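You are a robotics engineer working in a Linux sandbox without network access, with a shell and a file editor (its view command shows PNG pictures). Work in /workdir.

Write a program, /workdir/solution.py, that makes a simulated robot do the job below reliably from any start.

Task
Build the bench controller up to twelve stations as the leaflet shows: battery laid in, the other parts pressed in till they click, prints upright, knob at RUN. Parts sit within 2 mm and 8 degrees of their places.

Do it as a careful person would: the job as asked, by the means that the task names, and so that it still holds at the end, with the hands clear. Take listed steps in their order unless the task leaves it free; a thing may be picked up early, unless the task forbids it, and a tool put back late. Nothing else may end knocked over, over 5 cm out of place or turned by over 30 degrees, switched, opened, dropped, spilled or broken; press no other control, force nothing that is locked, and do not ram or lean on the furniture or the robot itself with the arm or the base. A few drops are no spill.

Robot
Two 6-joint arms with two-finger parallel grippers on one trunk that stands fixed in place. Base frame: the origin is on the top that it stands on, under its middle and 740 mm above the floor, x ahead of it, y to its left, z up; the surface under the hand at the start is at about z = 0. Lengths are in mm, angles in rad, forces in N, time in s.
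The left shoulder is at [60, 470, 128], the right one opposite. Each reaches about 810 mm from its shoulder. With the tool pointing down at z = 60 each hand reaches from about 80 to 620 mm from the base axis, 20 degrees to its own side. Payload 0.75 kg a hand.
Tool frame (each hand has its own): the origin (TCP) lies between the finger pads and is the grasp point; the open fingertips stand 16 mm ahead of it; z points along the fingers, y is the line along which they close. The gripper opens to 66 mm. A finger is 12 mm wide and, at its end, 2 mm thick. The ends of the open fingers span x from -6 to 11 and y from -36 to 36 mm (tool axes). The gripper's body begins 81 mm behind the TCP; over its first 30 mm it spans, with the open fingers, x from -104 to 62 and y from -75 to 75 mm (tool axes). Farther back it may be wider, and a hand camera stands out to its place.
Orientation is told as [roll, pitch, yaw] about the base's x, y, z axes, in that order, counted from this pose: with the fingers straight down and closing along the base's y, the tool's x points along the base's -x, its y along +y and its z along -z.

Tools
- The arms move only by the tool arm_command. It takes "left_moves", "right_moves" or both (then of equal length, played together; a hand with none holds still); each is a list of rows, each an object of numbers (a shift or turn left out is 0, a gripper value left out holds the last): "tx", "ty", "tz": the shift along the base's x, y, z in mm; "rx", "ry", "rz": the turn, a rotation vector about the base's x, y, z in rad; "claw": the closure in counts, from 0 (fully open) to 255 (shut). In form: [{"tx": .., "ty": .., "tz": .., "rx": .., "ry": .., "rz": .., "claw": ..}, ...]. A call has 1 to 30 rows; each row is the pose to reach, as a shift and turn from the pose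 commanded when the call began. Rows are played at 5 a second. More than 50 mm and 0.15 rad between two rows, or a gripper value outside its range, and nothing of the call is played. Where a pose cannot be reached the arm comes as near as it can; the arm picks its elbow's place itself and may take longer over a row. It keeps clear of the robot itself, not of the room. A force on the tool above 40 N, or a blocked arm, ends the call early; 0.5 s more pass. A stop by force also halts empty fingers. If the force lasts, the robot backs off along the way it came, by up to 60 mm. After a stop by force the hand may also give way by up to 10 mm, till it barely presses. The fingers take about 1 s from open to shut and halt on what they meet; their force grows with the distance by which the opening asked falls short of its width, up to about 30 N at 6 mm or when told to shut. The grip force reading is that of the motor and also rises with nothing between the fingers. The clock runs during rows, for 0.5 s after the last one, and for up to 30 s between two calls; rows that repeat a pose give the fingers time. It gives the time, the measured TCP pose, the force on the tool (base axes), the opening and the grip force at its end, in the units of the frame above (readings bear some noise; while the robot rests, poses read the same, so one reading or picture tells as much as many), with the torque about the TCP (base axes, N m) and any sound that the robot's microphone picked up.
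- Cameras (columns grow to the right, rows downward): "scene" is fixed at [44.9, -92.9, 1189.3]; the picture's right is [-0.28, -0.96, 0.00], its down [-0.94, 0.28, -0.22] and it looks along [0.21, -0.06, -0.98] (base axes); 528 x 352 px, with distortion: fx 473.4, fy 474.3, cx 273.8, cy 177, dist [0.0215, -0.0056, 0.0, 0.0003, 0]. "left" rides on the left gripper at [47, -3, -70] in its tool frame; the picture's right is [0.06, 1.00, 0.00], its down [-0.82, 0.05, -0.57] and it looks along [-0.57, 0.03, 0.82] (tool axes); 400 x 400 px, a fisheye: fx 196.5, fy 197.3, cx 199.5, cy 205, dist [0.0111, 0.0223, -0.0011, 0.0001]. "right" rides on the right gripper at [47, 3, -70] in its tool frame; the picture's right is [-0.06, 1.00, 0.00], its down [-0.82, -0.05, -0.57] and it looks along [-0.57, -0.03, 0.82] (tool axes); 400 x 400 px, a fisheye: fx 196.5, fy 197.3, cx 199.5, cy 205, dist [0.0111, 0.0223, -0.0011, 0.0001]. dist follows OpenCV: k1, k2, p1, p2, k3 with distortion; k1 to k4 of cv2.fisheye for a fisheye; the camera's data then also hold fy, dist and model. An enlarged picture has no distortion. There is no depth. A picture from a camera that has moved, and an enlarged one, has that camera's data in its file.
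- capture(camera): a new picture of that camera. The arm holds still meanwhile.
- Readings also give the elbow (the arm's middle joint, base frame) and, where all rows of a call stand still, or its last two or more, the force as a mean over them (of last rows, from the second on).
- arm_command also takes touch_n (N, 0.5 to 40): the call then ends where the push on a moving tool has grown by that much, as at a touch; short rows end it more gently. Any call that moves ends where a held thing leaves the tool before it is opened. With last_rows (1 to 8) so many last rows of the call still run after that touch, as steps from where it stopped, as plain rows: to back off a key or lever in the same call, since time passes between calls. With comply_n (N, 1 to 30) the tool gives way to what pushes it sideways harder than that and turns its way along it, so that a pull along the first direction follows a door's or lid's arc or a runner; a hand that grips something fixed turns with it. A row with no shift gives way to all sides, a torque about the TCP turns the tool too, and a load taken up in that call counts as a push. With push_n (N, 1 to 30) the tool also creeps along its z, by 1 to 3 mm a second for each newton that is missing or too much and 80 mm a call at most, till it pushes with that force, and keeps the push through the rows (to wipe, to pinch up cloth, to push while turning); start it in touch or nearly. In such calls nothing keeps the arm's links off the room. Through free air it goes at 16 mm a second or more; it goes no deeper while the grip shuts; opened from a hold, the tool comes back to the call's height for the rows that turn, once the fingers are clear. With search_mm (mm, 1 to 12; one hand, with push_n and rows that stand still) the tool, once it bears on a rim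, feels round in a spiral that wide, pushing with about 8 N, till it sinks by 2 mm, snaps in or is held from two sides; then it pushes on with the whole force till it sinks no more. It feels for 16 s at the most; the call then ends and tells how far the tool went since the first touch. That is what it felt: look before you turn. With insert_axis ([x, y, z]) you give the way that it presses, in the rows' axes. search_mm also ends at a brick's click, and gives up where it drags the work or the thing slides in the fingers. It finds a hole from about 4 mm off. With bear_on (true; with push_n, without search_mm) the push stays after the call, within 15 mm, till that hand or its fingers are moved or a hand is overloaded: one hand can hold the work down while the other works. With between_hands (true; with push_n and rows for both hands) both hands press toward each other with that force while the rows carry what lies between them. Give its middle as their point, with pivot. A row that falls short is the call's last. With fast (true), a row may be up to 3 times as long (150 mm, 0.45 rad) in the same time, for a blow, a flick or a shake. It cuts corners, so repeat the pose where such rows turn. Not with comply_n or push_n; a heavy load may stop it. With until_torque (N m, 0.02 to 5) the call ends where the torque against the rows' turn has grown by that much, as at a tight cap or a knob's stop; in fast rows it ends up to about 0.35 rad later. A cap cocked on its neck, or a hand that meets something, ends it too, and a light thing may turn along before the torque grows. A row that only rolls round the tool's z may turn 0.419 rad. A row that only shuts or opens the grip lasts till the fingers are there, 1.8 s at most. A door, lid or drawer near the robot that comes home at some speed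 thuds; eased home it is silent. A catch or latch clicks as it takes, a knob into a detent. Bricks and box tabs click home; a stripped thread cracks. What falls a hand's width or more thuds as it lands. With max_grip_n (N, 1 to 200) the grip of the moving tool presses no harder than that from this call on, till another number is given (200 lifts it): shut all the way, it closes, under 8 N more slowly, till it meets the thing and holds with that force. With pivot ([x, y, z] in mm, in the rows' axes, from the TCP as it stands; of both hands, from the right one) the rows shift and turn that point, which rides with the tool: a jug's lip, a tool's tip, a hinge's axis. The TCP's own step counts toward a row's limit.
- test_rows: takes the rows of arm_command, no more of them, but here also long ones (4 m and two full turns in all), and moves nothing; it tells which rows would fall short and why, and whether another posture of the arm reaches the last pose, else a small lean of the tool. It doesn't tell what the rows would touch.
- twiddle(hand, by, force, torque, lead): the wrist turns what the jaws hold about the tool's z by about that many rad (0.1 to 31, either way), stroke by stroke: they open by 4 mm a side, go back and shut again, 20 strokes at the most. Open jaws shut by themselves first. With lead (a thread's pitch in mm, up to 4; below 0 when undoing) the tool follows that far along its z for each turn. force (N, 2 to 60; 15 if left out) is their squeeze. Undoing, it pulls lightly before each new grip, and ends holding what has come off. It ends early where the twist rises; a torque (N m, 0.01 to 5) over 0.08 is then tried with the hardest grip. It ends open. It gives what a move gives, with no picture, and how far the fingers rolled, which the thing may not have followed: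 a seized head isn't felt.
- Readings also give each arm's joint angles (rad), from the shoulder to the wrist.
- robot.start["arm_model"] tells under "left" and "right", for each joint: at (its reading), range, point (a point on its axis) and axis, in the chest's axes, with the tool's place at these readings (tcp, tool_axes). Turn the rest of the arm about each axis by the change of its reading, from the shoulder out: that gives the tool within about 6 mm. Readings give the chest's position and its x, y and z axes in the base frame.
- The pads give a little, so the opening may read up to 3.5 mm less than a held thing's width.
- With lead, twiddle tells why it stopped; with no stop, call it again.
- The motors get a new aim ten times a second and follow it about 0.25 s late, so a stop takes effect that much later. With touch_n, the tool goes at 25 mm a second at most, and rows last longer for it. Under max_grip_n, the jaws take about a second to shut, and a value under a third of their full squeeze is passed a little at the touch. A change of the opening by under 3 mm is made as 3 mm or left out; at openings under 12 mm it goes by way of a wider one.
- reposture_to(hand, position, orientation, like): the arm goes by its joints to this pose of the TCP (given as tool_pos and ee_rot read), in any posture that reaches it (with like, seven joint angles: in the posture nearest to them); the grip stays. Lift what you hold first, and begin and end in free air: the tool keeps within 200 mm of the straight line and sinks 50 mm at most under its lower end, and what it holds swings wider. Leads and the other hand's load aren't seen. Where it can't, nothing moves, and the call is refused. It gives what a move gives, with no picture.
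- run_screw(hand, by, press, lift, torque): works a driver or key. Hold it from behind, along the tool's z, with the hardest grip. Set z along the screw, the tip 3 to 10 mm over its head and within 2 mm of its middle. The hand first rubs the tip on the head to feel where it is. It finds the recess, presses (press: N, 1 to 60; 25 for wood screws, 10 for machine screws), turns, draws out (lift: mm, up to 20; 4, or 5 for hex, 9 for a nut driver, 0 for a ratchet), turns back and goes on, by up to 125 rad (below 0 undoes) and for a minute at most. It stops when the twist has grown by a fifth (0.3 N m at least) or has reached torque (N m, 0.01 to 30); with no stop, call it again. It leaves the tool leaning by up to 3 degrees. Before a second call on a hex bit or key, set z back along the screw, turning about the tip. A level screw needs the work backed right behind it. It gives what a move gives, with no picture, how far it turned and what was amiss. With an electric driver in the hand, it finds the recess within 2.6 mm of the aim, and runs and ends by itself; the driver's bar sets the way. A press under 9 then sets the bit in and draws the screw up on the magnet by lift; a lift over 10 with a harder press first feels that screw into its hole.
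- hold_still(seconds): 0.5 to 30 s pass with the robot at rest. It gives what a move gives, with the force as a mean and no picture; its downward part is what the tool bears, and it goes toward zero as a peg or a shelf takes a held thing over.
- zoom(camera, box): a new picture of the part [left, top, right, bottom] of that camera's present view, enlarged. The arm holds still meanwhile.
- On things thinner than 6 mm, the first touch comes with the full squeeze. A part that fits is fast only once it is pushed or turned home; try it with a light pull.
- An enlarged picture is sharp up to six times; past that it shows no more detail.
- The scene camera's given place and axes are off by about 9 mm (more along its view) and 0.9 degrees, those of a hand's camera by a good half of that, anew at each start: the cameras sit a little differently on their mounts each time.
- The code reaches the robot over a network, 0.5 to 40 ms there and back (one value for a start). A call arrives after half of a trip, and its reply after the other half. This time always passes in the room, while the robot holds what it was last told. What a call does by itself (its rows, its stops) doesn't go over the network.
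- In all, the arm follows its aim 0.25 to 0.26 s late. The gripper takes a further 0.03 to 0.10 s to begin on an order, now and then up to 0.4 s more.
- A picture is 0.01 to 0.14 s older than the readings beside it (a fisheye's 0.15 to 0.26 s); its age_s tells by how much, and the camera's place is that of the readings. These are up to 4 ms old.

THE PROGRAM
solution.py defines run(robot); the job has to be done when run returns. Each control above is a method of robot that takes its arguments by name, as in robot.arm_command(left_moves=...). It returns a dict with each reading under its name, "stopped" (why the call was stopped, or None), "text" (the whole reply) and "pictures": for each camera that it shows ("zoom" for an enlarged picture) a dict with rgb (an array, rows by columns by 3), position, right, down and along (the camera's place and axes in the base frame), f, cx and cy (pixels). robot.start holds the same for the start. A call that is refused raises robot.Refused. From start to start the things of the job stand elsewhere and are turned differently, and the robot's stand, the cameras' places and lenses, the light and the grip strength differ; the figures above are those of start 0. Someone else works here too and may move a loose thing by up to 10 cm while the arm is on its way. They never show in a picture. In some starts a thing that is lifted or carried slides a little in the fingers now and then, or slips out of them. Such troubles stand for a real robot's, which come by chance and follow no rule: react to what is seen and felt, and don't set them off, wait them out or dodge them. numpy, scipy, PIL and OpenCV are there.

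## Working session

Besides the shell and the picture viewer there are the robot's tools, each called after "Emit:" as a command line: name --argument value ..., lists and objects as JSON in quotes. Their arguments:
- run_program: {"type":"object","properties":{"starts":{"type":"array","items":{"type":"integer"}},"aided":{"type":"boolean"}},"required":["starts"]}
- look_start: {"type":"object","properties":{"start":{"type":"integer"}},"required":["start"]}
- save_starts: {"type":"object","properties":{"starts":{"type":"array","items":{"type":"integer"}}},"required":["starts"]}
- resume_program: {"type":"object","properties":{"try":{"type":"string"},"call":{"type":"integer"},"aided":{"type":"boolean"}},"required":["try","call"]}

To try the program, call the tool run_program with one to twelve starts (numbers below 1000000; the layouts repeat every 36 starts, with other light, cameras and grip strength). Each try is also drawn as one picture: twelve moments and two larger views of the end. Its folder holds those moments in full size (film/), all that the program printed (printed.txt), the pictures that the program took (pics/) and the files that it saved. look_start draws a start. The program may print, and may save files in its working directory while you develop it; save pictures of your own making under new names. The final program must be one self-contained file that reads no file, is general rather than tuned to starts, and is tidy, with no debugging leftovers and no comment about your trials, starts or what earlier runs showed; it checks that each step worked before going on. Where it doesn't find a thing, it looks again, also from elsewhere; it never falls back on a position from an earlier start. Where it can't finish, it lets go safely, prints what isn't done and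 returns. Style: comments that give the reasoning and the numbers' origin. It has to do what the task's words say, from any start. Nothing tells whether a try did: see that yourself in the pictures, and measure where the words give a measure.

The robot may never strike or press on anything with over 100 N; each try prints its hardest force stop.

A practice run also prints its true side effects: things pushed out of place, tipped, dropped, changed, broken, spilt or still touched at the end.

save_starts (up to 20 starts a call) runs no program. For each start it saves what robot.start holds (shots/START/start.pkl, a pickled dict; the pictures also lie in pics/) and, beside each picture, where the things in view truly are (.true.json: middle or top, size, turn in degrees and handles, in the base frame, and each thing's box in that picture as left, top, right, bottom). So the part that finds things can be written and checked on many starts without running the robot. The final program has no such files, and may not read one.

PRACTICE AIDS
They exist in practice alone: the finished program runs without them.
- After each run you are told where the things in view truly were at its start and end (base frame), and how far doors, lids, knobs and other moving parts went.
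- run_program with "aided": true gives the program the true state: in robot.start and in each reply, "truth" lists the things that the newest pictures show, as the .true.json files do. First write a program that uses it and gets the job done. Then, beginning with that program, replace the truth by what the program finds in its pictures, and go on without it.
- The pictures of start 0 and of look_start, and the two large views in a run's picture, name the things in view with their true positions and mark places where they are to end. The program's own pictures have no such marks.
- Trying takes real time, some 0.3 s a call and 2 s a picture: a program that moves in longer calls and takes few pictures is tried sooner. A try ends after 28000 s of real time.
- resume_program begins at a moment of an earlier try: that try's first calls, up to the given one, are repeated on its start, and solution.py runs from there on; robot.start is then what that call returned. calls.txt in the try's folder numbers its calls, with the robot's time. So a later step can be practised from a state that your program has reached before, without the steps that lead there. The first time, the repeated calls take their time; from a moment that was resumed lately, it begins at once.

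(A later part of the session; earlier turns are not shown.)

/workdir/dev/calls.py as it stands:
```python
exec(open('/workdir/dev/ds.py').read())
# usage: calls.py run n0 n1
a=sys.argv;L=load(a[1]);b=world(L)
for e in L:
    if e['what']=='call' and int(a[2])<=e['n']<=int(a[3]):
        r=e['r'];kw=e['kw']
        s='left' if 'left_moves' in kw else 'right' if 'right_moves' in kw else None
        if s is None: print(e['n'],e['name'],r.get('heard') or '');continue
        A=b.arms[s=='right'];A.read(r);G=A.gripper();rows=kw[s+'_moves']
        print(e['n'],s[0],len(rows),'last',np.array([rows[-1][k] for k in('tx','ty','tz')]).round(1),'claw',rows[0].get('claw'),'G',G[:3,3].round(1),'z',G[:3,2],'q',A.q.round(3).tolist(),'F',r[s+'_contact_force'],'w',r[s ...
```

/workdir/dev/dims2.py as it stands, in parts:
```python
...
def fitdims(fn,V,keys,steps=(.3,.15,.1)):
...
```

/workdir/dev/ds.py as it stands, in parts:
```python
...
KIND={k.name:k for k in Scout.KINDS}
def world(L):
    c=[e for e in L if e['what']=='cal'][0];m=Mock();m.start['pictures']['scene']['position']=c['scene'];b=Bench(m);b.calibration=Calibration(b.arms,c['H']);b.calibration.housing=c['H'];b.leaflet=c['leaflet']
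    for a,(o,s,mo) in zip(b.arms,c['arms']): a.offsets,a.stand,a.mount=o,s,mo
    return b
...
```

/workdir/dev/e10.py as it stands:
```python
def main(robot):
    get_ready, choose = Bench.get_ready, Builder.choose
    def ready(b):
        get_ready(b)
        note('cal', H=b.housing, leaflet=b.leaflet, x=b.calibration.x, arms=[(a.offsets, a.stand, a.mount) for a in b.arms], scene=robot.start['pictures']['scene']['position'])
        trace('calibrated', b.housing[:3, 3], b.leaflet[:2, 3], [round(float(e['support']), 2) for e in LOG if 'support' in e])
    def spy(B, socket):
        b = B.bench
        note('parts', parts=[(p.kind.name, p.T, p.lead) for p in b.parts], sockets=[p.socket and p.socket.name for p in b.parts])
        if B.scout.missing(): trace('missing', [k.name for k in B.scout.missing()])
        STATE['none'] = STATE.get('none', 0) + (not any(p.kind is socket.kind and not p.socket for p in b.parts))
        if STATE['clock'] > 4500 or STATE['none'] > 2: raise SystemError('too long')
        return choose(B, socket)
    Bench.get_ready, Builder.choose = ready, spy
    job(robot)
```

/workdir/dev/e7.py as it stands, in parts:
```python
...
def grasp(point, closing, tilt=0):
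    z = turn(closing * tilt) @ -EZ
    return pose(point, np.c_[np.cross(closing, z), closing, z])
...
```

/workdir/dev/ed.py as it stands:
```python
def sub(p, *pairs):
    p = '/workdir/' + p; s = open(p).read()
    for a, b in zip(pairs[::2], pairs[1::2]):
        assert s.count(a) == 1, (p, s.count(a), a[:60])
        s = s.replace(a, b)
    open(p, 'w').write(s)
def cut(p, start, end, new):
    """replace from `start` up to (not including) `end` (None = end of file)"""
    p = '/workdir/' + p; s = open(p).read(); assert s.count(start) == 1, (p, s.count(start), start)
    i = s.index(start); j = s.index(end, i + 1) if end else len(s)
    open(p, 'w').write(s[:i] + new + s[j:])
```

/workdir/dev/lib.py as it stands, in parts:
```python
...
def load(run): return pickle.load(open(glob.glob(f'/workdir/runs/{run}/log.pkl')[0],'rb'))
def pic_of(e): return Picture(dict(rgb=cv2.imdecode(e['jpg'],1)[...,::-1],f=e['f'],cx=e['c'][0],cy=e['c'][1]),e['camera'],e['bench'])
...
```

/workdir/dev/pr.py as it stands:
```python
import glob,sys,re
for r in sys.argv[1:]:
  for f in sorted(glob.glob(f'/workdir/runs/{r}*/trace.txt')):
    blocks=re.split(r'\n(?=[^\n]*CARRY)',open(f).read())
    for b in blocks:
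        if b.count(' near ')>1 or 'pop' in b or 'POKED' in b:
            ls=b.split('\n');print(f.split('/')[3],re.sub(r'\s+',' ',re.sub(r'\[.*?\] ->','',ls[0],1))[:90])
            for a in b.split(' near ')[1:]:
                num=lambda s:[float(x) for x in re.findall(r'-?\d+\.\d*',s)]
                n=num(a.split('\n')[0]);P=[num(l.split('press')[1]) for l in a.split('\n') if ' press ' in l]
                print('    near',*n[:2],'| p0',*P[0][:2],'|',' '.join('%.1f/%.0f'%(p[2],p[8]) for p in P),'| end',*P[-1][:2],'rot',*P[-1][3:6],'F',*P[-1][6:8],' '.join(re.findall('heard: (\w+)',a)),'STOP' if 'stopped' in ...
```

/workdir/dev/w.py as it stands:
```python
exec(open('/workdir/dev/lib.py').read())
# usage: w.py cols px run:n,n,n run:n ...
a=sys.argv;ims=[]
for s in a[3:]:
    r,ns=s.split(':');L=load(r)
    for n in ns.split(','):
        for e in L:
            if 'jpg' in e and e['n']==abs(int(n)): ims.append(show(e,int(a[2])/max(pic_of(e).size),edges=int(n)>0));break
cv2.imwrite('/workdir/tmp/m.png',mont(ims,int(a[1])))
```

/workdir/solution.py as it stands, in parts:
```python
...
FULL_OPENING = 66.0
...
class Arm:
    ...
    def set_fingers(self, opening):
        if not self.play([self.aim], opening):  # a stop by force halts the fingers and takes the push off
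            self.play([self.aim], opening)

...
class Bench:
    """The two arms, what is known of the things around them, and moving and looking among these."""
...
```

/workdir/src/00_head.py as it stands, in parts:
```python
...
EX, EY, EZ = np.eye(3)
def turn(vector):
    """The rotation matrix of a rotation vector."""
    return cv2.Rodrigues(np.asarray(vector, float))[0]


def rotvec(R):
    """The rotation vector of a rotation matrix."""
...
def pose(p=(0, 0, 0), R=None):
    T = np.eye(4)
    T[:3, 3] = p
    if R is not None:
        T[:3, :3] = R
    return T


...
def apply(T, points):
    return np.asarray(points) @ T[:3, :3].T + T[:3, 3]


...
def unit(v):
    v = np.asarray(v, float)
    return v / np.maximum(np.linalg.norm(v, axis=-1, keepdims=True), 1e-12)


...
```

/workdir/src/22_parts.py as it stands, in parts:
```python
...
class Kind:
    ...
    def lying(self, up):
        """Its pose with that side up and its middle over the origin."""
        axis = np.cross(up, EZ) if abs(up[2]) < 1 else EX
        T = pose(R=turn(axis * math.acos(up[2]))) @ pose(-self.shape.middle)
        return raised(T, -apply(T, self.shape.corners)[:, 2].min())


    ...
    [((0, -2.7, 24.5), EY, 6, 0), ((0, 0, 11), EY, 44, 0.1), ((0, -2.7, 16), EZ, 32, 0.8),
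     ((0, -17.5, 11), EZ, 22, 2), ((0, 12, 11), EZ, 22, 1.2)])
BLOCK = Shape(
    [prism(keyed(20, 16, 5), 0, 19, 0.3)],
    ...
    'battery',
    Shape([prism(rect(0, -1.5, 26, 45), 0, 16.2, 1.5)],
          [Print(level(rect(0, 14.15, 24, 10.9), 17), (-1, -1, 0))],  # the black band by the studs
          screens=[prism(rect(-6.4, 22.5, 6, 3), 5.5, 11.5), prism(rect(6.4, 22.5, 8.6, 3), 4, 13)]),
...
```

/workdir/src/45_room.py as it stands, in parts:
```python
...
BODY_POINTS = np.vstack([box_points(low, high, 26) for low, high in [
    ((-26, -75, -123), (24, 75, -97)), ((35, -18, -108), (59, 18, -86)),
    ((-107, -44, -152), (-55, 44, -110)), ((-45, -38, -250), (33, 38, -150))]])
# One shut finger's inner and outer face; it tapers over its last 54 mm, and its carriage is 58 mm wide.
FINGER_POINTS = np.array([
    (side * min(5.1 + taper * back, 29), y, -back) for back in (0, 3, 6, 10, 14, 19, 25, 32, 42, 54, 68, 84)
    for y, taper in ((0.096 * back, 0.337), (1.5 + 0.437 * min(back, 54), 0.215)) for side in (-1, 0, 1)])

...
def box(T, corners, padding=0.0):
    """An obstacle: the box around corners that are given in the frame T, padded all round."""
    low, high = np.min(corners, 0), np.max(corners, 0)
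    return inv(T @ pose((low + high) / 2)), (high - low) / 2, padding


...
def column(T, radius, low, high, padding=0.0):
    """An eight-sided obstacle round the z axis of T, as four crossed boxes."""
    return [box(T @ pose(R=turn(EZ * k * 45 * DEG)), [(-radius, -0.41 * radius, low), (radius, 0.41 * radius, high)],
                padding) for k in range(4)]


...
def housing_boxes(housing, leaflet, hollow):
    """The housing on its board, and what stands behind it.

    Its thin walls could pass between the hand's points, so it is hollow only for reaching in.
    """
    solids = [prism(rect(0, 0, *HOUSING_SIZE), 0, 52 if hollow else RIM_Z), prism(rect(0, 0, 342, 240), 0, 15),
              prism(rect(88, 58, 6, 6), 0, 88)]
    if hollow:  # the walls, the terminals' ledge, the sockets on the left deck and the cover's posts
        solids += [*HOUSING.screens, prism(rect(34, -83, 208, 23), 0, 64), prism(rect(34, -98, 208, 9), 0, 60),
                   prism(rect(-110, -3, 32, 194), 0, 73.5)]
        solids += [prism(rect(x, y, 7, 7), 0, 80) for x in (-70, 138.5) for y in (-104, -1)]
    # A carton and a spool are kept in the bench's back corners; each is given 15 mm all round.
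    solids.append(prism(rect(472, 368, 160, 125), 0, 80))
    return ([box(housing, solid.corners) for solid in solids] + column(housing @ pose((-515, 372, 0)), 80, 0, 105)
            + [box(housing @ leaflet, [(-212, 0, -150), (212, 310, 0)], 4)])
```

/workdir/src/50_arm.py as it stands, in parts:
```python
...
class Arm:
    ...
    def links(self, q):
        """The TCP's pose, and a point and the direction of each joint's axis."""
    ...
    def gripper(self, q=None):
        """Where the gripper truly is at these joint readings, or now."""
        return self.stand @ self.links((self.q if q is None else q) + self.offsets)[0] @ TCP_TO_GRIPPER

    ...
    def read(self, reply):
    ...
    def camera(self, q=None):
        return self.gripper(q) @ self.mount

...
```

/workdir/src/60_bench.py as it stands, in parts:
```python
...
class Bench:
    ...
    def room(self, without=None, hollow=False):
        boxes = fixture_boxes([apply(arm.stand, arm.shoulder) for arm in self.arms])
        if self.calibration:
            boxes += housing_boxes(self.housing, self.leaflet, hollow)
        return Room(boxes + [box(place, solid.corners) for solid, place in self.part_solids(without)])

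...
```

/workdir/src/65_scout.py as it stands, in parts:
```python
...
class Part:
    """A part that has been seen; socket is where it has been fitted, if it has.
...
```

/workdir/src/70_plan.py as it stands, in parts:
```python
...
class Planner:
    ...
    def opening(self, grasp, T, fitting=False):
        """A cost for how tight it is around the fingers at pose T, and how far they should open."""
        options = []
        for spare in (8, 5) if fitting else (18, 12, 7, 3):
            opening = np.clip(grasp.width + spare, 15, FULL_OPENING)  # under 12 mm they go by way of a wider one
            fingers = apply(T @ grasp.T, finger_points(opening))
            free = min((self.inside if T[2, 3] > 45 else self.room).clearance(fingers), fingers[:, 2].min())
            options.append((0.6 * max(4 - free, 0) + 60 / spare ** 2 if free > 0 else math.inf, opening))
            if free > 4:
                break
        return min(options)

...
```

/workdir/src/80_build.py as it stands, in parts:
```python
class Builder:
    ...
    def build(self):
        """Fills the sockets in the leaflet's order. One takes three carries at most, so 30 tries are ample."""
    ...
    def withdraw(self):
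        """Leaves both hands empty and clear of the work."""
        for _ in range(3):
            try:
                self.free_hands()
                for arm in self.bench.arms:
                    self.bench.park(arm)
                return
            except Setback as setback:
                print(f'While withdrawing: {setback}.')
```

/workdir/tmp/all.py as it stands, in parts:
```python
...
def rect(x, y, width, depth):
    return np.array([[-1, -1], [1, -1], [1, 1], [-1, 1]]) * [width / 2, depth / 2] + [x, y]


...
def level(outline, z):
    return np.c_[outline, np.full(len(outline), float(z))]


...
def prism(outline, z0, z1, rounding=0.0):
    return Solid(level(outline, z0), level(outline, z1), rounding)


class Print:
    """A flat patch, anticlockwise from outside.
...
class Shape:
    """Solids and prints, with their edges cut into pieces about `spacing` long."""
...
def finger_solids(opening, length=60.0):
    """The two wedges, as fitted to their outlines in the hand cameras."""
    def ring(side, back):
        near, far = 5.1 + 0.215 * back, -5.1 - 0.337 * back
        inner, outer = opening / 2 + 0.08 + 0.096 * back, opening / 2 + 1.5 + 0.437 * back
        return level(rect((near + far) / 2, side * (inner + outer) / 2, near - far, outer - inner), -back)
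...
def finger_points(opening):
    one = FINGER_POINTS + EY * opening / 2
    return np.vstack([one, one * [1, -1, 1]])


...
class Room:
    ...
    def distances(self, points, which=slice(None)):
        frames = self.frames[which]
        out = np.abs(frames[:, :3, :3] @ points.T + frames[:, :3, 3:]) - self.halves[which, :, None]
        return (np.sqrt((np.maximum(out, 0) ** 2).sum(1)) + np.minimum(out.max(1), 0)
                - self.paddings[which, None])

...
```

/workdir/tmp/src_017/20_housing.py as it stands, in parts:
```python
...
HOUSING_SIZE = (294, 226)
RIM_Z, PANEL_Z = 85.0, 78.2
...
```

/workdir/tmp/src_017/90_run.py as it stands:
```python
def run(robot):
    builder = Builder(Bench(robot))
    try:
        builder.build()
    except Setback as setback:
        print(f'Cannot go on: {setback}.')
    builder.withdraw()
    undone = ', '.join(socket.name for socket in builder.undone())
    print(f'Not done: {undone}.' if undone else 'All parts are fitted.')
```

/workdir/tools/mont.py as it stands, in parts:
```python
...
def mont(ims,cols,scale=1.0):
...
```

```bash
cd /workdir && awk '/DROP sensor/{f=1} /CARRY battery/{f=0} f' runs/020_start39/trace.txt | cut -c1-170 | head -60; python dev/pr.py 019 020
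```

```text
1327 1982.9 DROP sensor link [-116.    -4.1  135. ]
1329 1985.5 SETBACK sensor link DROPPED
1330 1987.0 SETBACK sensor link the sensor link has slipped from the fingers
1368 2035.5 rummage sensor link [306.8 224.5  78. ] [234.8 188.5  84. ] 0.89 [227.2 186.6  76.8] ev 214 5
1368 2035.5 plan cost 4.5
1368 2035.5 CARRY sensor link left w 16 [227.2 186.6  76.8] -> [115.    0.   18.2] tilts [1, 0] lead 0
1372 2054.8 shut 20.4 33.1 [1.  0.  1.1]
1373 2056.0    > stopped in row 4 (left hand): the force on the tool passed its limit at 54 N (the readings are from after the stop); the commanded pose is now the measur
1373 2056.0 SETBACK sensor link stopped in row 4 (left hand): the force on the tool passed its limit at 54 N (the readings are from after the stop)
1377 2063.7 put [ 2.9 -0.  -0.   0.3 -0.   0.1] 2.1
1387 2074.0 SETBACK sensor link the sensor link is not where it was
1715 2414.0 rummage sensor link [246.2 194.8  78. ] [232.2 188.8  82. ] 0.83 [224.  185.9  76.9] ev 210 5
1715 2414.0 plan cost 4.7
1715 2414.0 CARRY sensor link left w 16 [224.  185.9  76.9] -> [115.   -0.   18.2] tilts [1, 0] lead 0
1719 2431.1 shut 18.7 33.2 [-0.1  0.  -0.3]
1720 2432.3    > stopped in row 4 (left hand): the force on the tool passed its limit at 50 N (the readings are from after the stop); the commanded pose is now the measur
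1720 2432.3 SETBACK sensor link stopped in row 4 (left hand): the force on the tool passed its limit at 50 N (the readings are from after the stop)
1725 2443.1 put [-0.3  0.2 -1.9  0.5 -0.  -0.1] 2.9
1736 2455.6 SETBACK sensor link the sensor link is not where it was
2054 2808.9 rummage sensor link [246.2 194.8  78. ] [228.2 188.8  82. ] 0.88 [220.5 185.5  76.9] ev 208 6
2054 2808.9 plan cost 5.3
2054 2808.9 CARRY sensor link left w 22 [220.5 185.5  76.9] -> [ 85.  135.   18.2] tilts [13, 13] lead 0
2061 2825.0 shut 20.9 32.8 [-0.6 -0.  -1. ]
2064 2830.7 put [ 1.3 -1.6  1.9 -0.4 -0.3 -0. ] 10.2
2068 2835.2 plan cost 13.5
2068 2835.2 CARRY sensor link left w 16 [ 86.4 133.1   8.3] -> [415.  579.1  11. ] tilts [39, 51] lead 14
2072 2850.1 second look True 22.471230693525975
2075 2854.3 plan cost 13.4
2075 2854.3 CARRY sensor link left w 16 [ 85.5 133.2   8.4] -> [415.  579.1  11. ] tilts [39, 51] lead 35
2081 2869.0 pre 0.86 [ 0.2  0.1 -0.2 -0.1  0.1  0.2] miss [-6.4 -0.4 19. ] 33.8
2083 2871.7 shut 14.9 33.1 [-1.3 -0.  -0.1]
2085 2877.2    > heard: thud stopped in row 14 (left hand): the held thing left the tool; the commanded pose is now the measured one
2085 2877.2 SETBACK sensor link stopped in row 14 (left hand): the held thing left the tool
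2086 2878.7 SETBACK sensor link the sensor link has slipped from the fingers
2094 2883.1 plan cost 6.6
2094 2883.1 CARRY sensor link left w 22 [183.9 367.5   7.3] -> [415. 570.   0.] tilts [39, 51] lead 23
2098 2892.4 second look True 25.725930917938115
2102 2899.2 plan cost 6.6
2102 2899.2 CARRY sensor link left w 22 [185.2 367.9   7.2] -> [415. 570.   0.] tilts [38, 51] lead 32
2108 2908.9 pre 0.70 [-0.2  0.2 -0.  -0.1  0.2  0. ] miss [ 6.   3.4 20.7] 40.1
2110 2911.5 shut 20.9 33.1 [-0.3  0.  -1. ]
2114 2920.4 put [-0.6  0.4  1.  -0.1 -0.5 -0.1] 5.5
2118 2924.5 plan cost 1.1
2118 2924.5 CARRY sensor link left w 16 [414.4 570.5   7.8] -> [304.1 209.8  68. ] tilts [0, 0] lead 36
2124 2932.4 pre 0.82 [ 0.2 -0.  -0.5 -0.1  0.  -0. ] miss [ 1.5  0.  20.6] 33.8
2126 2935.1 shut 14.9 32.8 [ 0.2  0.  -0.3]
2128 2936.1 learn 0.77 [-0.7 -0.1 -0.3 -0.   0.  -0.1]
2134 2945.7 held 0.83 shift 0.00
2135 2945.7 socket 0.88 145 [ 0.1 -0.2 -0.  -0.  -0.2  0. ]
2137 2947.8 near [-0.4 -0.3 10.3 -0.   0.2  0.1]
2138 2949.3 press 0 [-0.4 -0.3  0.7 -0.  -0.2 -0.2] [1.8, -1.9, 2.3]
2139 2950.0 press 6 [-0.3 -0.2 -0.2 -0.1 -0.2 -0.3] [-0.1, 0.9, 9.8]
2140 2950.8    > heard: snap
2140 2950.8 press 12 [ 0.1 -0.6 -1.5 -0.3 -0.4 -0.3] [4.5, -3.5, 16.4]
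2143 2954.6 DONE sensor link snap False
2143 2954.6 plan cost 1.1
019_start16  424 565.5 CARRY bay 5 right w 6 [ 324.9 -238.9 46. ] tilts [0, 0] lead 115
    near 0.3 -0.5 | p0 2.7 1.8 | 5.0/12 5.1/16 4.8/24 | end 2.5 1.5 rot 0.4 -0.6 0.1 F 1.2 1.5  
    near 0.5 0.2 | p0 0.1 0.7 | 4.1/15 4.0/20 -0.7/17 | end -0.7 -0.1 rot 0.1 0.2 0.2 F -0.5 -1.2 snap 
019_start36 1056 1394.7 CARRY cover right w 12 [ 304.4 -184.7 80.6] tilts [0, 0] lead 136
    near 0.3 0.6 | p0 0.5 -0.2 | 1.9/3 0.6/12 0.6/16 0.6/24 0.7/27 -1.0/29 2.0/6 1.9/16 1.9/21 2.0/31 1.7/12 1.7/16 1.8/22 1.8/31 | end 0.3 -0.3 rot 0.3 -0.3 0.1 F -0.9 0.0  STOP
019_start7  558 766.2 CARRY terminal 2 left w 16 [272.1 148.5 58. ] tilts [0, 0] lead 44
    near 0.3 -0.4 | p0 0.2 -2.8 | 4.9/13 4.8/17 4.0/20 -0.4/21 -0.5/28 -1.4/27 -1.4/34 1.4/7 1.3/11 1.2/18 1.1/20 0.2/24 | end -0.0 -0.8 rot -0.1 -0.3 -0.3 F 0.4 -1.9 snap /workdir/dev/pr.py:11: SyntaxWarning: invalid escape sequence '\w'
  print('    near',*n[:2],'| p0',*P[0][:2],'|',' '.join('%.1f/%.0f'%(p[2],p[8]) for p in P),'| end',*P[-1][:2],'rot',*P[-1][3:6],'F',*P[-1][6:8],' '.join(re.findall('heard: (\w+)',a)),'STOP' if 'stopped' in a else '')
/workdir/dev/pr.py:7: DeprecationWarning: 'count' is passed as positional argument
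  ls=b.split('\n');print(f.split('/')[3],re.sub(r'\s+',' ',re.sub(r'\[.*?\] ->','',ls[0],1))[:90])
```

```bash
cd /workdir && export OMP_NUM_THREADS=1 && awk '/CARRY battery/{f=1} /DROP battery/{f=0} f' runs/020_start44/trace.txt | cut -c1-150 | head -16; grep -h "lies \[" runs/019*/trace.txt | cut -c1-120; cat dev/dims2.py; python dev/calls.py 020_start44 1360 1393 | cut -c1-230
```

```text
1332 1973.7 CARRY battery left w 48 [531.1  27.4   7.6] -> [325.  226.5   0. ] tilts [52, 51] lead 70
1339 1988.3 pre 0.61 [-0.2 -0.2  0.6 -0.   0.4  0.8] miss [-2.5  7.5 18.2] 65.9
1341 1990.6 SETBACK battery the fingers did not get round the battery
1342 1992.4 plan cost 19.9
1342 1992.4 CARRY battery left w 48 [530.8  27.5   9.4] -> [325.  226.5   0. ] tilts [52, 51] lead 0
1345 1998.0 second look True 40.07368136991856
1348 2003.7 plan cost 18.6
1348 2003.7 CARRY battery left w 48 [531.3  28.4   8.2] -> [325.  226.5   0. ] tilts [51, 51] lead 110
1354 2015.4 pre 0.65 [0.3 0.3 0.5 0.1 0.2 0.2] miss [-1.9  7.2 21.8] 65.9
1356 2017.7 SETBACK battery the fingers did not get round the battery
1357 2019.5 plan cost 36.8
1357 2019.5 CARRY battery left w 48 [530.9  28.    9.2] -> [325.  226.5   0. ] tilts [52, 51] lead 0
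1360 2036.9 second look True 40.75095651627527
1363 2042.7 plan cost 34.6
1363 2042.7 CARRY battery left w 48 [531.4  28.3   8. ] -> [325.  226.5   0. ] tilts [51, 51] lead 113
1369 2066.9 pre 0.66 [0.1 0.3 0.8 0.1 0.2 0.2] miss [ 0.6  7.8 22.9] 65.9
 902 1173.6 lies [ 0.1 -0.9  0.8 -0.8 -0.1 -0.2] [(0.52, True), (0.61, True), (0.68, True)]
 975 1350.2 lies [-0.   0.3  0.8  0.4 -2.6 -0.5] [(0.66, True), (0.62, True), (0.58, False)]
 916 1224.0 lies [ 0.2 -0.4  0.9  1.6 -0.1 -0.2] [(0.58, True), (0.54, True), (0.59, True)]
 827 1096.2 lies [-0.6  0.4  1.4 -2.6  2.5  0.2] [(0.8, True), (0.46, False), (0.57, True)]
1008 1347.2 lies [-0.1 -0.6  0.6  1.  -0.9 -0.4] [(0.73, True), (0.43, False), (0.69, True)]
exec(open('dev/lib.py').read())
import inspect
def fitdims(fn,V,keys,steps=(.3,.15,.1)):
    P={n:p.default for n,p in inspect.signature(fn).parameters.items()}
    def score(P,reach,upd=False):
        sh=fn(**P);s=0;F=[]
        for v in V:
            p,T,prior,bl,sig=v;f=fit_edges(p,sh,T,stiffness(sig,pose(R=prior[:3,:3])),reach,bl,prior=prior);F.append(f);s+=evidence(f)
            if upd: v[1]=f.T
        return s/len(V),F
    score(P,8,True);print(score(P,3)[0])
    for st in steps:
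        for n in keys:
            c=[(score({**P,n:P[n]+j*st},3)[0],P[n]+j*st) for j in (-2,-1,0,1,2)]
            P[n]=round(max(c)[1],2);score(P,4,True)
    s,F=score(P,3);print('%.2f'%s,np.array([f.support for f in F]),P,'z',np.array([f.T[2,3]-v[2][2,3] for f,v in zip(F,V)]),flush=True)
    return [draw(v[0],f,.75) for v,f in zip(V,F)]
def vw(run,ns,z):
    out=[];L=load(run);H=None
    for e in L:
        if e['what']=='housing': H=e['T']
        if 'jpg' in e and e['n'] in ns and e['what']!='housing':
            T=H@e['S'] if 'S' in e else e['T'].copy();held=e['what']=='held'
            if e['what'] in('part','pre'): T=pose(T[:3,3]*[1,1,0],turn(EZ*rotvec(T)[2]))
            out.append([pic_of(e),T,T,[(s,e['G']) for s in finger_solids(e['opening'],75)],[3,3,2,.01,.01,.1] if held else [3,3,.15,.003,.003,.1]])
    return out
if __name__=='__main__':
    ims=fitdims(cap_shape,vw('013*144',(96,100,105,135,139,143),0),'d z h1 d2'.split())
    ims+=fitdims(knob_shape,vw('013*108',(80,85,93,118,122,126),0),'d d2 h1 h fx fy top fr ly lw ld'.split(),(.4,.3,.15,.1))
    ims+=fitdims(block_shape,vw('012*',(76,83,86,92),0)+vw('013*108',(77,),0),'sd sh sx sy cut'.split())
    cv2.imwrite('tmp/m.png',mont(ims,6,.85))
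    L,H=pickle.load(open('tmp/r11.pkl','rb'));P=[pic_of(e) for e in L if e['what']=='housing'][:16];ims=[]
    for c in((165,-110),(-165,-110)):
        X=apply(H,(*c,12));Q=[p for p in P if p.holds(p.pixels(X),15) and not HOUSING.solids[0].hides(np.array([[c[0]*1.08,-120,14.]]),apply(inv(H),p.camera[:3,3]))[0]]
        ims+=[grid_view(p,H@pose((*c,12)),100,300,10,50,str(apply(inv(H),p.camera[:3,3]).round())) for p in Q[:5]]
    cv2.imwrite('tmp/m2.png',mont(ims,5))
1361 l 19 last [-23.5  12.1  31.4] claw 0 G [510.4  45.   86.6] z [ 0.24 -0.22 -0.94] q [-0.766, 0.767, 0.846, 0.032, 1.186, -0.776] F [5.6, -7.0, -1.8] w 65.9   
1362 hold_still 
1364 l 17 last [ 23.3  -7.1 -46.8] claw 0 G [531.3  30.4  66.7] z [-0.05 -0.78 -0.62] q [-0.526, 0.844, 1.001, -0.924, 1.035, 1.46] F [2.0, -0.3, 2.6] w 65.9   
1365 hold_still 
1367 l 4 last [ -0.    6.  -33.8] claw None G [532.8  35.3  34.1] z [-0.03 -0.78 -0.62] q [-0.519, 0.873, 1.06, -0.97, 0.978, 1.56] F [1.6, -1.5, 1.6] w 65.9   
1368 hold_still 
1370 l 5 last [ -0.3 -10.4 -17.6] claw None G [535.8  32.8  18.8] z [-0.04 -0.79 -0.61] q [-0.518, 0.915, 1.035, -0.987, 0.972, 1.573] F [-10.9, 11.5, 9.8] w 65.9   
1371 l 1 last [-4.6 -2.2 -8. ] claw None G [536.6  33.2  18.4] z [-0.03 -0.79 -0.61] q [-0.517, 0.915, 1.037, -0.99, 0.968, 1.572] F [-4.2, 11.1, 15.4] w 65.9   
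1372 l 6 last [ 4.1  0.6 64.5] claw None G [530.5  27.6  45.8] z [-0.05 -0.78 -0.62] q [-0.532, 0.876, 1.009, -0.936, 1.009, 1.476] F [0.1, -0.9, -4.3] w 65.9   
1373 l 17 last [-29.   11.7  25.1] claw 0 G [510.6  45.2  80.1] z [ 0.21 -0.24 -0.95] q [-0.76, 0.762, 0.88, -0.006, 1.172, 2.393] F [6.2, -6.5, 1.1] w 65.9   
1374 hold_still 
1376 l 4 last [ 22.7 -46.  -18. ] claw 255 G [529.   -3.6  69.4] z [ 0.13 -0.43 -0.89] q [-0.73, 0.971, 0.557, -0.224, 1.212, 2.163] F [-7.3, 6.6, -0.3] w 0.0   
1377 l 7 last [  0.5   0.7 -58.4] claw None G [531.   -3.6  16.9] z [ 0.12 -0.42 -0.9 ] q [-0.726, 1.023, 0.625, -0.238, 1.117, 2.201] F [-0.1, -2.5, 3.4] w 0.0   
1378 l 1 last [ 0.8 -0.2 -0.3] claw None G [530.   -2.   10.8] z [ 0.11 -0.4  -0.91] q [-0.727, 1.042, 0.604, -0.232, 1.138, 2.187] F [-10.5, 9.5, -0.8] w 0.0   
1379 l 10 last [ 0.7 88.9 10.9] claw None G [528.6  83.6   9.5] z [ 0.11 -0.41 -0.91] q [-0.604, 0.765, 1.144, -0.332, 0.919, 2.425] F [9.3, -7.3, -1.9] w 0.0   
1380 l 6 last [  0.7 -10.   49.9] claw None G [529.9  76.4  51.7] z [ 0.1  -0.41 -0.91] q [-0.612, 0.746, 1.033, -0.304, 1.049, 2.366] F [1.3, -1.6, -3.2] w 0.0   
1381 l 3 last [ 3.5 52.6 31.8] claw 0 G [532.8 127.4  85.6] z [ 0.   -0.34 -0.94] q [-0.531, 0.713, 0.954, -0.288, 1.294, 2.633] F [2.6, -1.5, -3.6] w 65.5   
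1382 hold_still 
1384 l 4 last [ -9.2 -27.9 -35.4] claw 85 G [526.9 107.2  69. ] z [ 0.22 -0.01 -0.97] q [-0.727, 0.771, 0.882, 0.172, 1.307, 2.351] F [0.0, 0.3, 1.8] w 43.7   
1385 hold_still 
1387 l 4 last [ -2.5   1.6 -38.4] claw None G [526.8 109.1  34.4] z [ 0.23  0.01 -0.97] q [-0.729, 0.795, 0.954, 0.189, 1.221, 2.319] F [1.4, 0.1, 2.7] w 43.7   
1388 hold_still 
1390 l 5 last [  1.6  -0.6 -22. ] claw None G [527.3 107.2  12.1] z [ 0.23  0.01 -0.97] q [-0.731, 0.822, 0.978, 0.192, 1.17, 2.311] F [1.2, -1.9, 2.1] w 43.7   
1391 l 1 last [ 2.3  2.6 -0.4] claw None G [528.2 108.   10.8] z [ 0.23  0.01 -0.97] q [-0.729, 0.825, 0.978, 0.192, 1.168, 2.31] F [1.3, -1.7, 3.1] w 43.7   
1392 l 1 last [0. 0. 0.] claw 255 G [528.7 108.1   9.8] z [ 0.23  0.   -0.97] q [-0.728, 0.825, 0.981, 0.192, 1.162, 2.313] F [2.0, -2.2, 3.3] w 25.0   
1393 l 6 last [ 2.1 -2.  59.7] claw None G [528.7 109.5  45.4] z [ 0.22  0.02 -0.98] q [-0.727, 0.803, 0.901, 0.188, 1.276, 2.336] F [1.5, -1.6, -5.2] w 25.0   
```

```bash
cd /workdir && export OMP_NUM_THREADS=1 && grep -B3 "did not get round" runs/019_start36/trace.txt runs/018_start48/trace.txt | grep -v "plan cost" | cut -c1-170; python dev/w.py 4 380 020_start44:1339,1354,1369,1389
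```

```text
runs/019_start36/trace.txt- 847 1141.7 CARRY battery right w 26 [ 524.1 -192.7    8.3] -> [422.2 -39.6  68.1] tilts [0, 0] lead 83
runs/019_start36/trace.txt- 853 1148.0 pre 0.85 [-0.   0.2 -0.2  0.1 -0.  -0.3] miss [-2.  -0.  14.7] 43.8
runs/019_start36/trace.txt: 854 1149.6 SETBACK battery the fingers did not get round the battery
--
runs/018_start48/trace.txt- 243  324.0 CARRY bay 2 right w 22 [544.  -30.8  11.1] -> [ 416.1 -458.    11. ] tilts [52, 51] lead 125
runs/018_start48/trace.txt- 251  353.0 pre 0.72 [ 0.1  0.2  0.1  0.1 -0.1 -0. ] miss [-1.8 -6.7 19.5] 40.0
runs/018_start48/trace.txt: 252  354.5 SETBACK bay 2 the fingers did not get round the module
runs/018_start48/trace.txt- 253  356.2 CARRY bay 2 right w 22 [543.7 -30.9  11.5] -> [ 416.1 -458.    11. ] tilts [52, 51] lead 0
runs/018_start48/trace.txt- 259  375.2 pre 0.73 [ 0.1 -0.1  0.3  0.1 -0.1  0. ] miss [-0.5 -6.  25.8] 40.0
runs/018_start48/trace.txt: 261  377.5 SETBACK bay 2 the fingers did not get round the module
runs/018_start48/trace.txt- 262  379.2 CARRY bay 2 right w 22 [543.7 -30.9  11.6] -> [ 416.1 -458.    11. ] tilts [52, 51] lead 0
runs/018_start48/trace.txt- 268  398.8 pre 0.74 [-0.1 -0.4  0.2  0.1 -0.1  0. ] miss [ 0.8 -8.2 27.6] 40.0
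runs/018_start48/trace.txt: 269  400.4 SETBACK bay 2 the fingers did not get round the module
```

View /workdir/tmp/m.png

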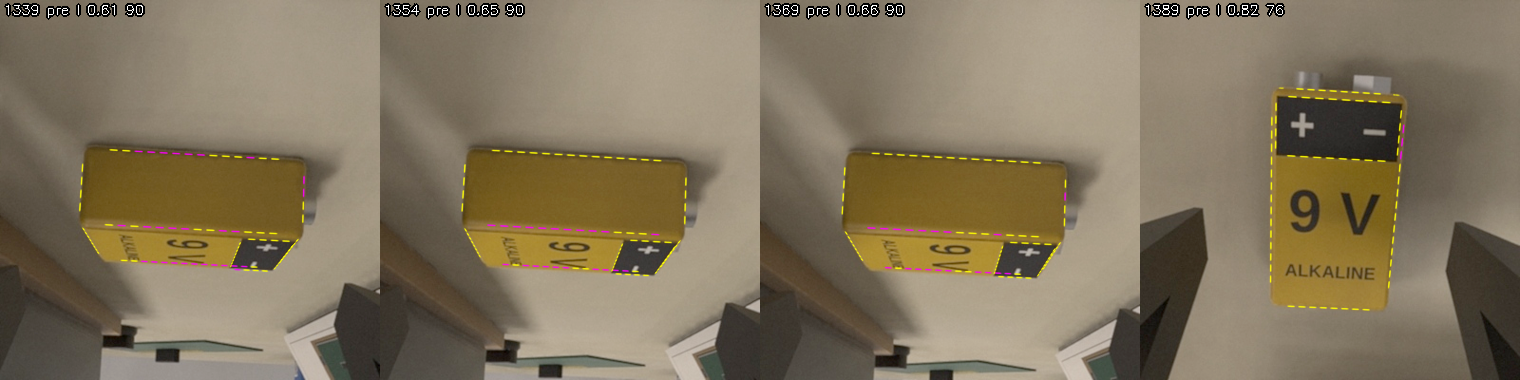

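```bash
cd /workdir && export OMP_NUM_THREADS=1 && cat > dev/t16.py <<'E'
exec(open('/workdir/dev/ds.py').read())
for spec in sys.argv[1:]:
    run,ns=spec.split(':');L=load(run);b=world(L)
    for n in map(int,ns.split(',')):
        e=[e for e in L if e['what']=='call' and e['n']==n][0];P=[p for p in L if p['what']=='parts' and p['n']<=n][-1]
        b.parts=[Part(KIND[k],T) for k,T,_ in P['parts']]
        s='left' if 'left_moves' in e['kw'] else 'right';A=b.arms[s=='right'];A.read(e['r']);G=A.gripper();room=b.room()
        F=np.array(e['r'][s+'_contact_force']);M=np.array(e['r'][s+'_ft_torque'])*1e3
        print(run,n,'G',G[:3,3].round(),'x',G[:3,0],'F',F,'M',M,'lever(tool)',(np.cross(F,M)/(F@F))@G[:3,:3],'Ftool',F@G[:3,:3],'w',A.opening)
        for name,pts in(('body',BODY_POINTS),('fing',finger_points(A.opening))):
            W=apply(G,pts);d=room.distances(W)
            for i in np.argsort(d.min(1))[:2]:
                j=d[i].argmin();print('   ',name,round(d[i,j],1),'box',room.halves[i].round(),'pt',pts[j].round(),W[j].round())
            print('    z',W[:,2].min().round(1),pts[W[:,2].argmin()])
        J=A.links(A.q)[1];print('    fore',room.distances(np.linspace(J[2],J[3],20)).min().round())
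E
python dev/t16.py 020_start44:1341,1356,1371 018_start48:252,261,269 019_start36:854
```

```text
020_start44 1341 G [537.  32.  20.] x [ 0.01  0.61 -0.79] F [-8.3 13.5 14.8] M [ -70.  420. -550.] lever(tool) [ -3.25 -28.68  13.4 ] Ftool [ -3.61  -8.71 -19.52] w 65.9
    body 13.5 box [147. 113.  42.] pt [ -1. -75. -97.] [464. 111.  81.]
    body 23.0 box [212. 155.  75.] pt [ 24.  75. -97.] [614. 122.  60.]
    z 25.9 [ 59.  18. -86.]
    fing 5.4 box [13. 22.  8.] pt [  5. -33.   0.] [504.  36.  17.]
    fing 12.5 box [147. 113.  42.] pt [-17. -58. -54.] [480.  67.  67.]
    z 16.2 [ 5.1  34.45  0.  ]
    fore 140.0
020_start44 1356 G [537.  34.  19.] x [ 0.02  0.61 -0.79] F [-11.8  18.5  17.6] M [-150.  510. -840.] lever(tool) [ -7.23 -30.39  15.9 ] Ftool [ -2.91 -12.43 -25.07] w 65.9
    body 13.3 box [147. 113.  42.] pt [-26. -75. -97.] [464.  97.  98.]
    body 21.4 box [212. 155.  75.] pt [ 24.  75. -97.] [616. 122.  59.]
    z 24.6 [ 59. -18. -86.]
    fing 4.8 box [13. 22.  8.] pt [  5. -33.   0.] [505.  38.  15.]
    fing 13.2 box [147. 113.  42.] pt [-17. -58. -54.] [480.  68.  65.]
    z 14.6 [  5.1  -34.45   0.  ]
    fore 139.0
020_start44 1371 G [537.  33.  18.] x [ 0.02  0.61 -0.79] F [-4.2 11.1 15.4] M [  10.  700. -720.] lever(tool) [  0.89 -49.29  12.61] Ftool [ -5.43  -4.72 -18.06] w 65.9
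    body 13.9 box [147. 113.  42.] pt [-26. -75. -97.] [464.  97.  99.]
    body 21.2 box [212. 155.  75.] pt [ 24.  75. -97.] [615. 122.  58.]
    z 24.4 [ 59.  18. -86.]
    fing 5.6 box [13. 22.  8.] pt [  5. -33.   0.] [504.  37.  15.]
    fing 12.9 box [147. 113.  42.] pt [-17. -58. -54.] [480.  68.  65.]
    z 14.1 [ 5.1  34.45  0.  ]
    fore 138.0Traceback (most recent call last):
  File "/workdir/dev/t16.py", line 5, in <module>
    e=[e for e in L if e['what']=='call' and e['n']==n][0];P=[p for p in L if p['what']=='parts' and p['n']<=n][-1]
                                                             ~~~~~~~~~~~~~~~~~~~~~~~~~~~~~~~~~~~~~~~~~~~~~~~~~~^^^^
IndexError: list index out of range
```

```bash
cd /workdir && export OMP_NUM_THREADS=1 && python - <<'E'
exec(open('dev/ed.py').read())
sub('src/45_room.py',"0.437 * min(back, 54)","0.437 * back","it tapers over its last 54 mm, and its carriage is 58 mm wide","it widens toward its carriage, which is 58 mm wide")
sub('dev/t16.py',"P=[p for p in L if p['what']=='parts' and p['n']<=n][-1]","P=([dict(parts=[])]+[p for p in L if p['what']=='parts' and p['n']<=n])[-1]")
E
python dev/t16.py 020_start44:1341 018_start48:252,261,269 019_start36:854; python dev/calls.py 019_start36 848 856 | cut -c1-230
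```

```text
020_start44 1341 G [537.  32.  20.] x [ 0.01  0.61 -0.79] F [-8.3 13.5 14.8] M [ -70.  420. -550.] lever(tool) [ -3.25 -28.68  13.4 ] Ftool [ -3.61  -8.71 -19.52] w 65.9
    body 13.5 box [147. 113.  42.] pt [ -1. -75. -97.] [464. 111.  81.]
    body 23.0 box [212. 155.  75.] pt [ 24.  75. -97.] [614. 122.  60.]
    z 25.9 [ 59.  18. -86.]
    fing 3.7 box [147. 113.  42.] pt [  0. -71. -84.] [467. 101.  72.]
    fing 5.4 box [13. 22.  8.] pt [  5. -33.   0.] [504.  36.  17.]
    z 16.2 [ 5.1  34.45  0.  ]
    fore 140.0
018_start48 252 G [549. -55.  20.] x [-0.11 -0.6  -0.79] F [-16.5 -16.2  13.6] M [220. 320. 700.] lever(tool) [-7.81 25.49 13.37] Ftool [  0.9   12.67 -23.63] w 40.0
    body 13.5 box [147. 113.  42.] pt [-26.  75. -97.] [462. -99.  98.]
    body 16.1 box [212. 155.  75.] pt [ 24. -75. -97.] [ 603. -160.   61.]
    z 25.4 [ 59.  18. -86.]
    fing 12.9 box [147. 113.  42.] pt [-23.  58. -84.] [480. -94.  88.]
    fing 25.2 box [212. 155.  75.] pt [ 23. -58. -84.] [ 589. -146.   54.]
    z 15.2 [ 5.1 21.5  0. ]
    fore 147.0
018_start48 261 G [549. -54.  20.] x [-0.12 -0.6  -0.79] F [-22.4 -21.7  16.9] M [490. 460. 960.] lever(tool) [-11.78  27.02  14.44] Ftool [  2.37  17.48 -30.78] w 40.0
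    body 13.6 box [147. 113.  42.] pt [ -1.  75. -97.] [ 460. -113.   79.]
    body 15.3 box [212. 155.  75.] pt [ 24. -75. -97.] [ 604. -158.   61.]
    z 25.6 [ 59.  18. -86.]
    fing 12.9 box [147. 113.  42.] pt [  0.  58. -84.] [ 478. -107.   71.]
    fing 24.6 box [212. 155.  75.] pt [ 23. -58. -84.] [ 589. -144.   53.]
    z 15.4 [ 5.1 21.5  0. ]
    fore 145.0
018_start48 269 G [547. -54.  20.] x [-0.11 -0.6  -0.79] F [-17.  -15.7  13.1] M [210. 380. 690.] lever(tool) [-6.27 26.04 14.9 ] Ftool [  1.09  13.39 -22.95] w 40.0
    body 13.4 box [147. 113.  42.] pt [ -1.  75. -97.] [ 458. -113.   80.]
    body 17.3 box [212. 155.  75.] pt [ 24. -75. -97.] [ 602. -158.   62.]
    z 26.6 [ 59.  18. -86.]
    fing 11.5 box [147. 113.  42.] pt [  0.  58. -84.] [ 476. -107.   72.]
    fing 26.5 box [212. 155.  75.] pt [ 23. -58. -84.] [ 588. -144.   54.]
    z 16.2 [ 5.1 21.5  0. ]
    fore 147.0
019_start36 854 G [ 523. -191.   16.] x [0.21 0.98 0.01] F [ 2.2  0.6 16.6] M [-250.  740.  130.] lever(tool) [-24.56 -39.15  -6.61] Ftool [  1.26   2.01 -16.59] w 44.4
    body 24.1 box [212. 155.  75.] pt [ 24.  75. -97.] [ 601. -184.  113.]
    body 27.9 box [147. 113.  42.] pt [-26. -50. -97.] [ 469. -207.  113.]
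    z 102.7 [ 35.  18. -86.]
    fing -1.0 box [147. 113.  42.] pt [-20. -53. -68.] [ 467. -199.   84.]
    fing 7.9 box [13. 22.  8.] pt [-5. 22.  0.] [ 544. -200.   16.]
    z 16.2 [-5.1 23.7  0. ]
    fore 139.0
848 r 10 last [ 159.9 -151.7  -59.6] claw 85 G [ 526.9 -194.4   75.1] z [ 0.03  0.01 -1.  ] q [0.506, 0.708, 0.945, 0.041, 1.505, 2.336] F [4.1, 2.2, 2.5] w 43.8   
849 hold_still 
851 r 4 last [ -4.    3.5 -51.9] claw None G [ 522.5 -192.6   25.4] z [-0.  0. -1.] q [0.511, 0.758, 1.02, 0.047, 1.41, 2.337] F [0.2, 0.6, 1.8] w 43.8   
852 hold_still 
854 r 5 last [  1.    0.  -16.8] claw None G [ 523.2 -190.6   16.2] z [ 0.    0.01 -1.  ] q [0.511, 0.765, 1.04, 0.053, 1.374, 2.344] F [2.2, 0.6, 16.6] w 44.4   
855 r 6 last [ 1.9  1.7 61.6] claw None G [ 521.3 -191.4   48.6] z [-0.01  0.   -1.  ] q [0.511, 0.745, 0.966, 0.052, 1.485, 2.354] F [1.9, 0.9, -3.5] w 43.8   
856 r 20 last [ 2.6 -0.5  4.6] claw 108 G [ 522.7 -191.2   57.3] z [ 0.01  0.18 -0.98] q [0.458, 0.664, 1.095, 0.208, 1.334, -0.482] F [9.9, 4.6, -0.7] w 37.8   
```

```bash
cd /workdir && export OMP_NUM_THREADS=1 && python - <<'E'
exec(open('dev/ed.py').read())
sub('src/45_room.py',"""    return ([box(housing, solid.corners) for solid in solids] + column(housing @ pose((-515, 372, 0)), 80, 0, 105)
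            + [box(housing @ leaflet, [(-212, 0, -150), (212, 310, 0)], 4)])
""","""    boxes = [box(housing, solid.corners) for solid in solids] + column(housing @ pose((-515, 372, 0)), 80, 0, 105)
    if not hollow:  # its corners could poke between the hand's points, so they are padded by half their spacing
        boxes += [box(housing, [corner], 13) for corner in level(rect(0, 0, *HOUSING_SIZE), RIM_Z)]
    return boxes + [box(housing @ leaflet, [(-212, 0, -150), (212, 310, 0)], 4)]
""")
sub('src/22_parts.py',"""        axis = np.cross(up, EZ) if abs(up[2]) < 1 else EX
""","""        axis = unit(np.cross(up, EZ)) if abs(up[2]) < 1 else EX
""","""     ((0, -17.5, 11), EZ, 22, 2), ((0, 12, 11), EZ, 22, 1.2)])
""","""     ((0, -17.5, 11), EZ, 22, 2), ((0, 12, 11), EZ, 22, 1.2)],
    rests=(EZ, EX, -EX, EY, -EY, unit((0, -10, -21.7)), unit((0, 10, -16.3))))  # upside down it leans on its fin
""")
sub('src/70_plan.py',"""            fingers = apply(T @ grasp.T, finger_points(opening))
""","""            closing = np.linspace(-EY, EY, 23) * opening / 2  # no thin wall may come between the fingers
            fingers = apply(T @ grasp.T, np.vstack([finger_points(opening), closing + 5 * EX, closing - 5 * EX]))
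""")
E
cat > dev/dims3.py <<'E'
__name__='x'
exec(open('dev/dims2.py').read()); exec(open('dev/ds.py').read())
def bat(w=26,l=45,y=-1.5,h=16.2,r=1.5,py=14.15,pw=24,pd=10.9,pz=17,z0=0):
    return Shape([prism(rect(0, y, w, l), z0, h, r)],[Print(level(rect(0, py, pw, pd), pz), (-1, -1, 0))],
          screens=[prism(rect(-6.4, 22.5, 6, 3), 5.5, 11.5), prism(rect(6.4, 22.5, 8.6, 3), 4, 13)])
V=[]
for run in ['019_start37','020_start44','019_start7','019_start16','019_start17','019_start40','020_start39','020_start42']:
    L=load(run);k=0
    for e in L:
        if e['what'] in('check','identify') and e['name']=='battery' and e['ev']>95 and e['T'][2,2]>.9 and e['T'][2,3]<5:
            p=pic_of(e);tilt=unit(p.camera[:3,3]-e['T'][:3,3])[2]
            if k<4 and (tilt<.9 or k<1):
                k+=1;T=pose(e['T'][:3,3]*[1,1,0],turn(EZ*rotvec(e['T'])[2]))
                V.append([p,T,T,[(s,e['G']) for s in finger_solids(e['opening'],75)],[3,3,.4,.004,.004,.1]])
print(len(V))
ims=fitdims(bat,V,'h pz r w l pw pd py z0'.split(),(.4,.3,.15,.1))
cv2.imwrite('tmp/m.png',mont(ims[:10],5))
E
time python dev/dims3.py
```

```text
16
130.20162269362126
139.83 [0.68 0.8  0.77 0.75 0.71 0.85 0.6  0.87 0.77 0.71 0.68 0.78 0.72 0.77 0.74 0.78] {'w': 25.9, 'l': 44.1, 'y': -1.5, 'h': 16.25, 'r': 0.75, 'py': 14.15, 'pw': 23.9, 'pd': 10.9, 'pz': 17.0, 'z0': -0.8} z [ 0.    0.11  0.21 -0.08 -0.04 -0.25  0.36 -0.34  0.06 -0.45 -0.35  0.25  0.2   0.31  0.27  0.17]
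real	0m18.132s
user	0m16.668s
sys	0m0.257s
```

```bash
cd /workdir && export OMP_NUM_THREADS=1 && sed -i "s/def bat(.*):/def bat(w=25.9,l=44.1,y=-1.5,h=17,r=.8,py=14.15,pw=24,pd=10.9,pz=17.5,z0=0):/; s/\[3,3,.4,/[3,3,1,/; s/ py z0'/ py'/" dev/dims3.py && python dev/dims3.py
```

```text
16
139.73595620405297
146.21 [0.71 0.82 0.81 0.76 0.71 0.87 0.71 0.88 0.75 0.69 0.68 0.75 0.73 0.75 0.77 0.84] {'w': 25.9, 'l': 44.1, 'y': -1.5, 'h': 16.65, 'r': 0.4, 'py': 14.0, 'pw': 24.0, 'pd': 10.9, 'pz': 17.65, 'z0': 0} z [-0.2  -0.23  0.14 -0.75 -0.34 -0.96  0.76 -1.1  -0.33 -2.3  -2.91  0.04 -1.15 -0.29  0.88  0.48]
```

View /workdir/tmp/m.png

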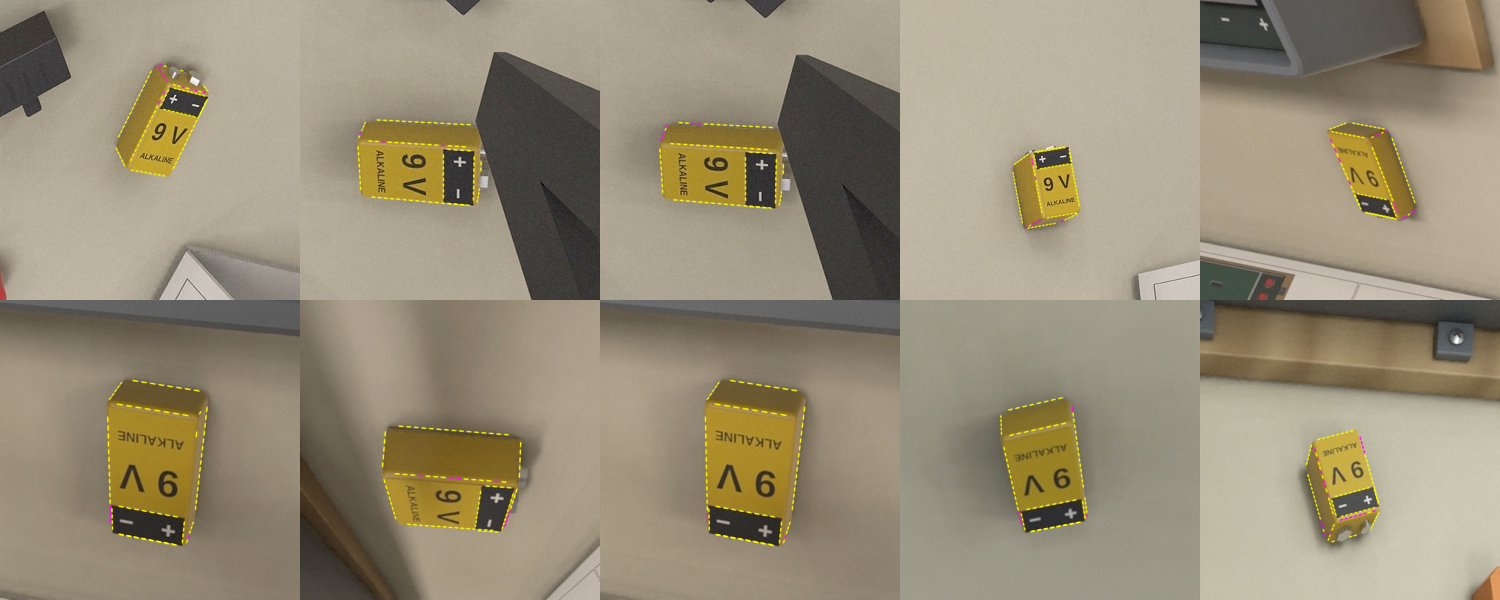

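```bash
cd /workdir && export OMP_NUM_THREADS=1 && python - <<'E'
exec(open('dev/ed.py').read())
sub('src/22_parts.py',"prism(rect(0, -1.5, 26, 45), 0, 16.2, 1.5)","prism(rect(0, -1.5, 25.9, 44.1), 0, 16.7, 0.5)","level(rect(0, 14.15, 24, 10.9), 17)","level(rect(0, 14, 24, 10.9), 17.6)")
sub('src/80_build.py',"""                print(f'While withdrawing: {setback}.')
""","""                print(f'While withdrawing: {setback}.')
        for arm in self.bench.arms:
            if arm.part:
                arm.set_fingers(FULL_OPENING)
""")
open('src/90_run.py','w').write('''def run(robot):
    builder = Builder(Bench(robot))
    try:
        builder.build()
    except Setback as setback:
        print(f'Cannot go on: {setback}.')
    finally:
        undone = ', '.join(socket.name for socket in builder.undone())
        print(f'Not done: {undone}.' if undone else 'All parts are fitted.')
        builder.withdraw()
''')
E
cp -r src tmp/src_021; cat src/*.py dev/harness.py dev/e10.py > solution.py; python dev/names.py solution.py
```

```text
undefined set()
unused ['_', '__getattr__', '__init__', 'vote']
longest 271 lines 2293
```

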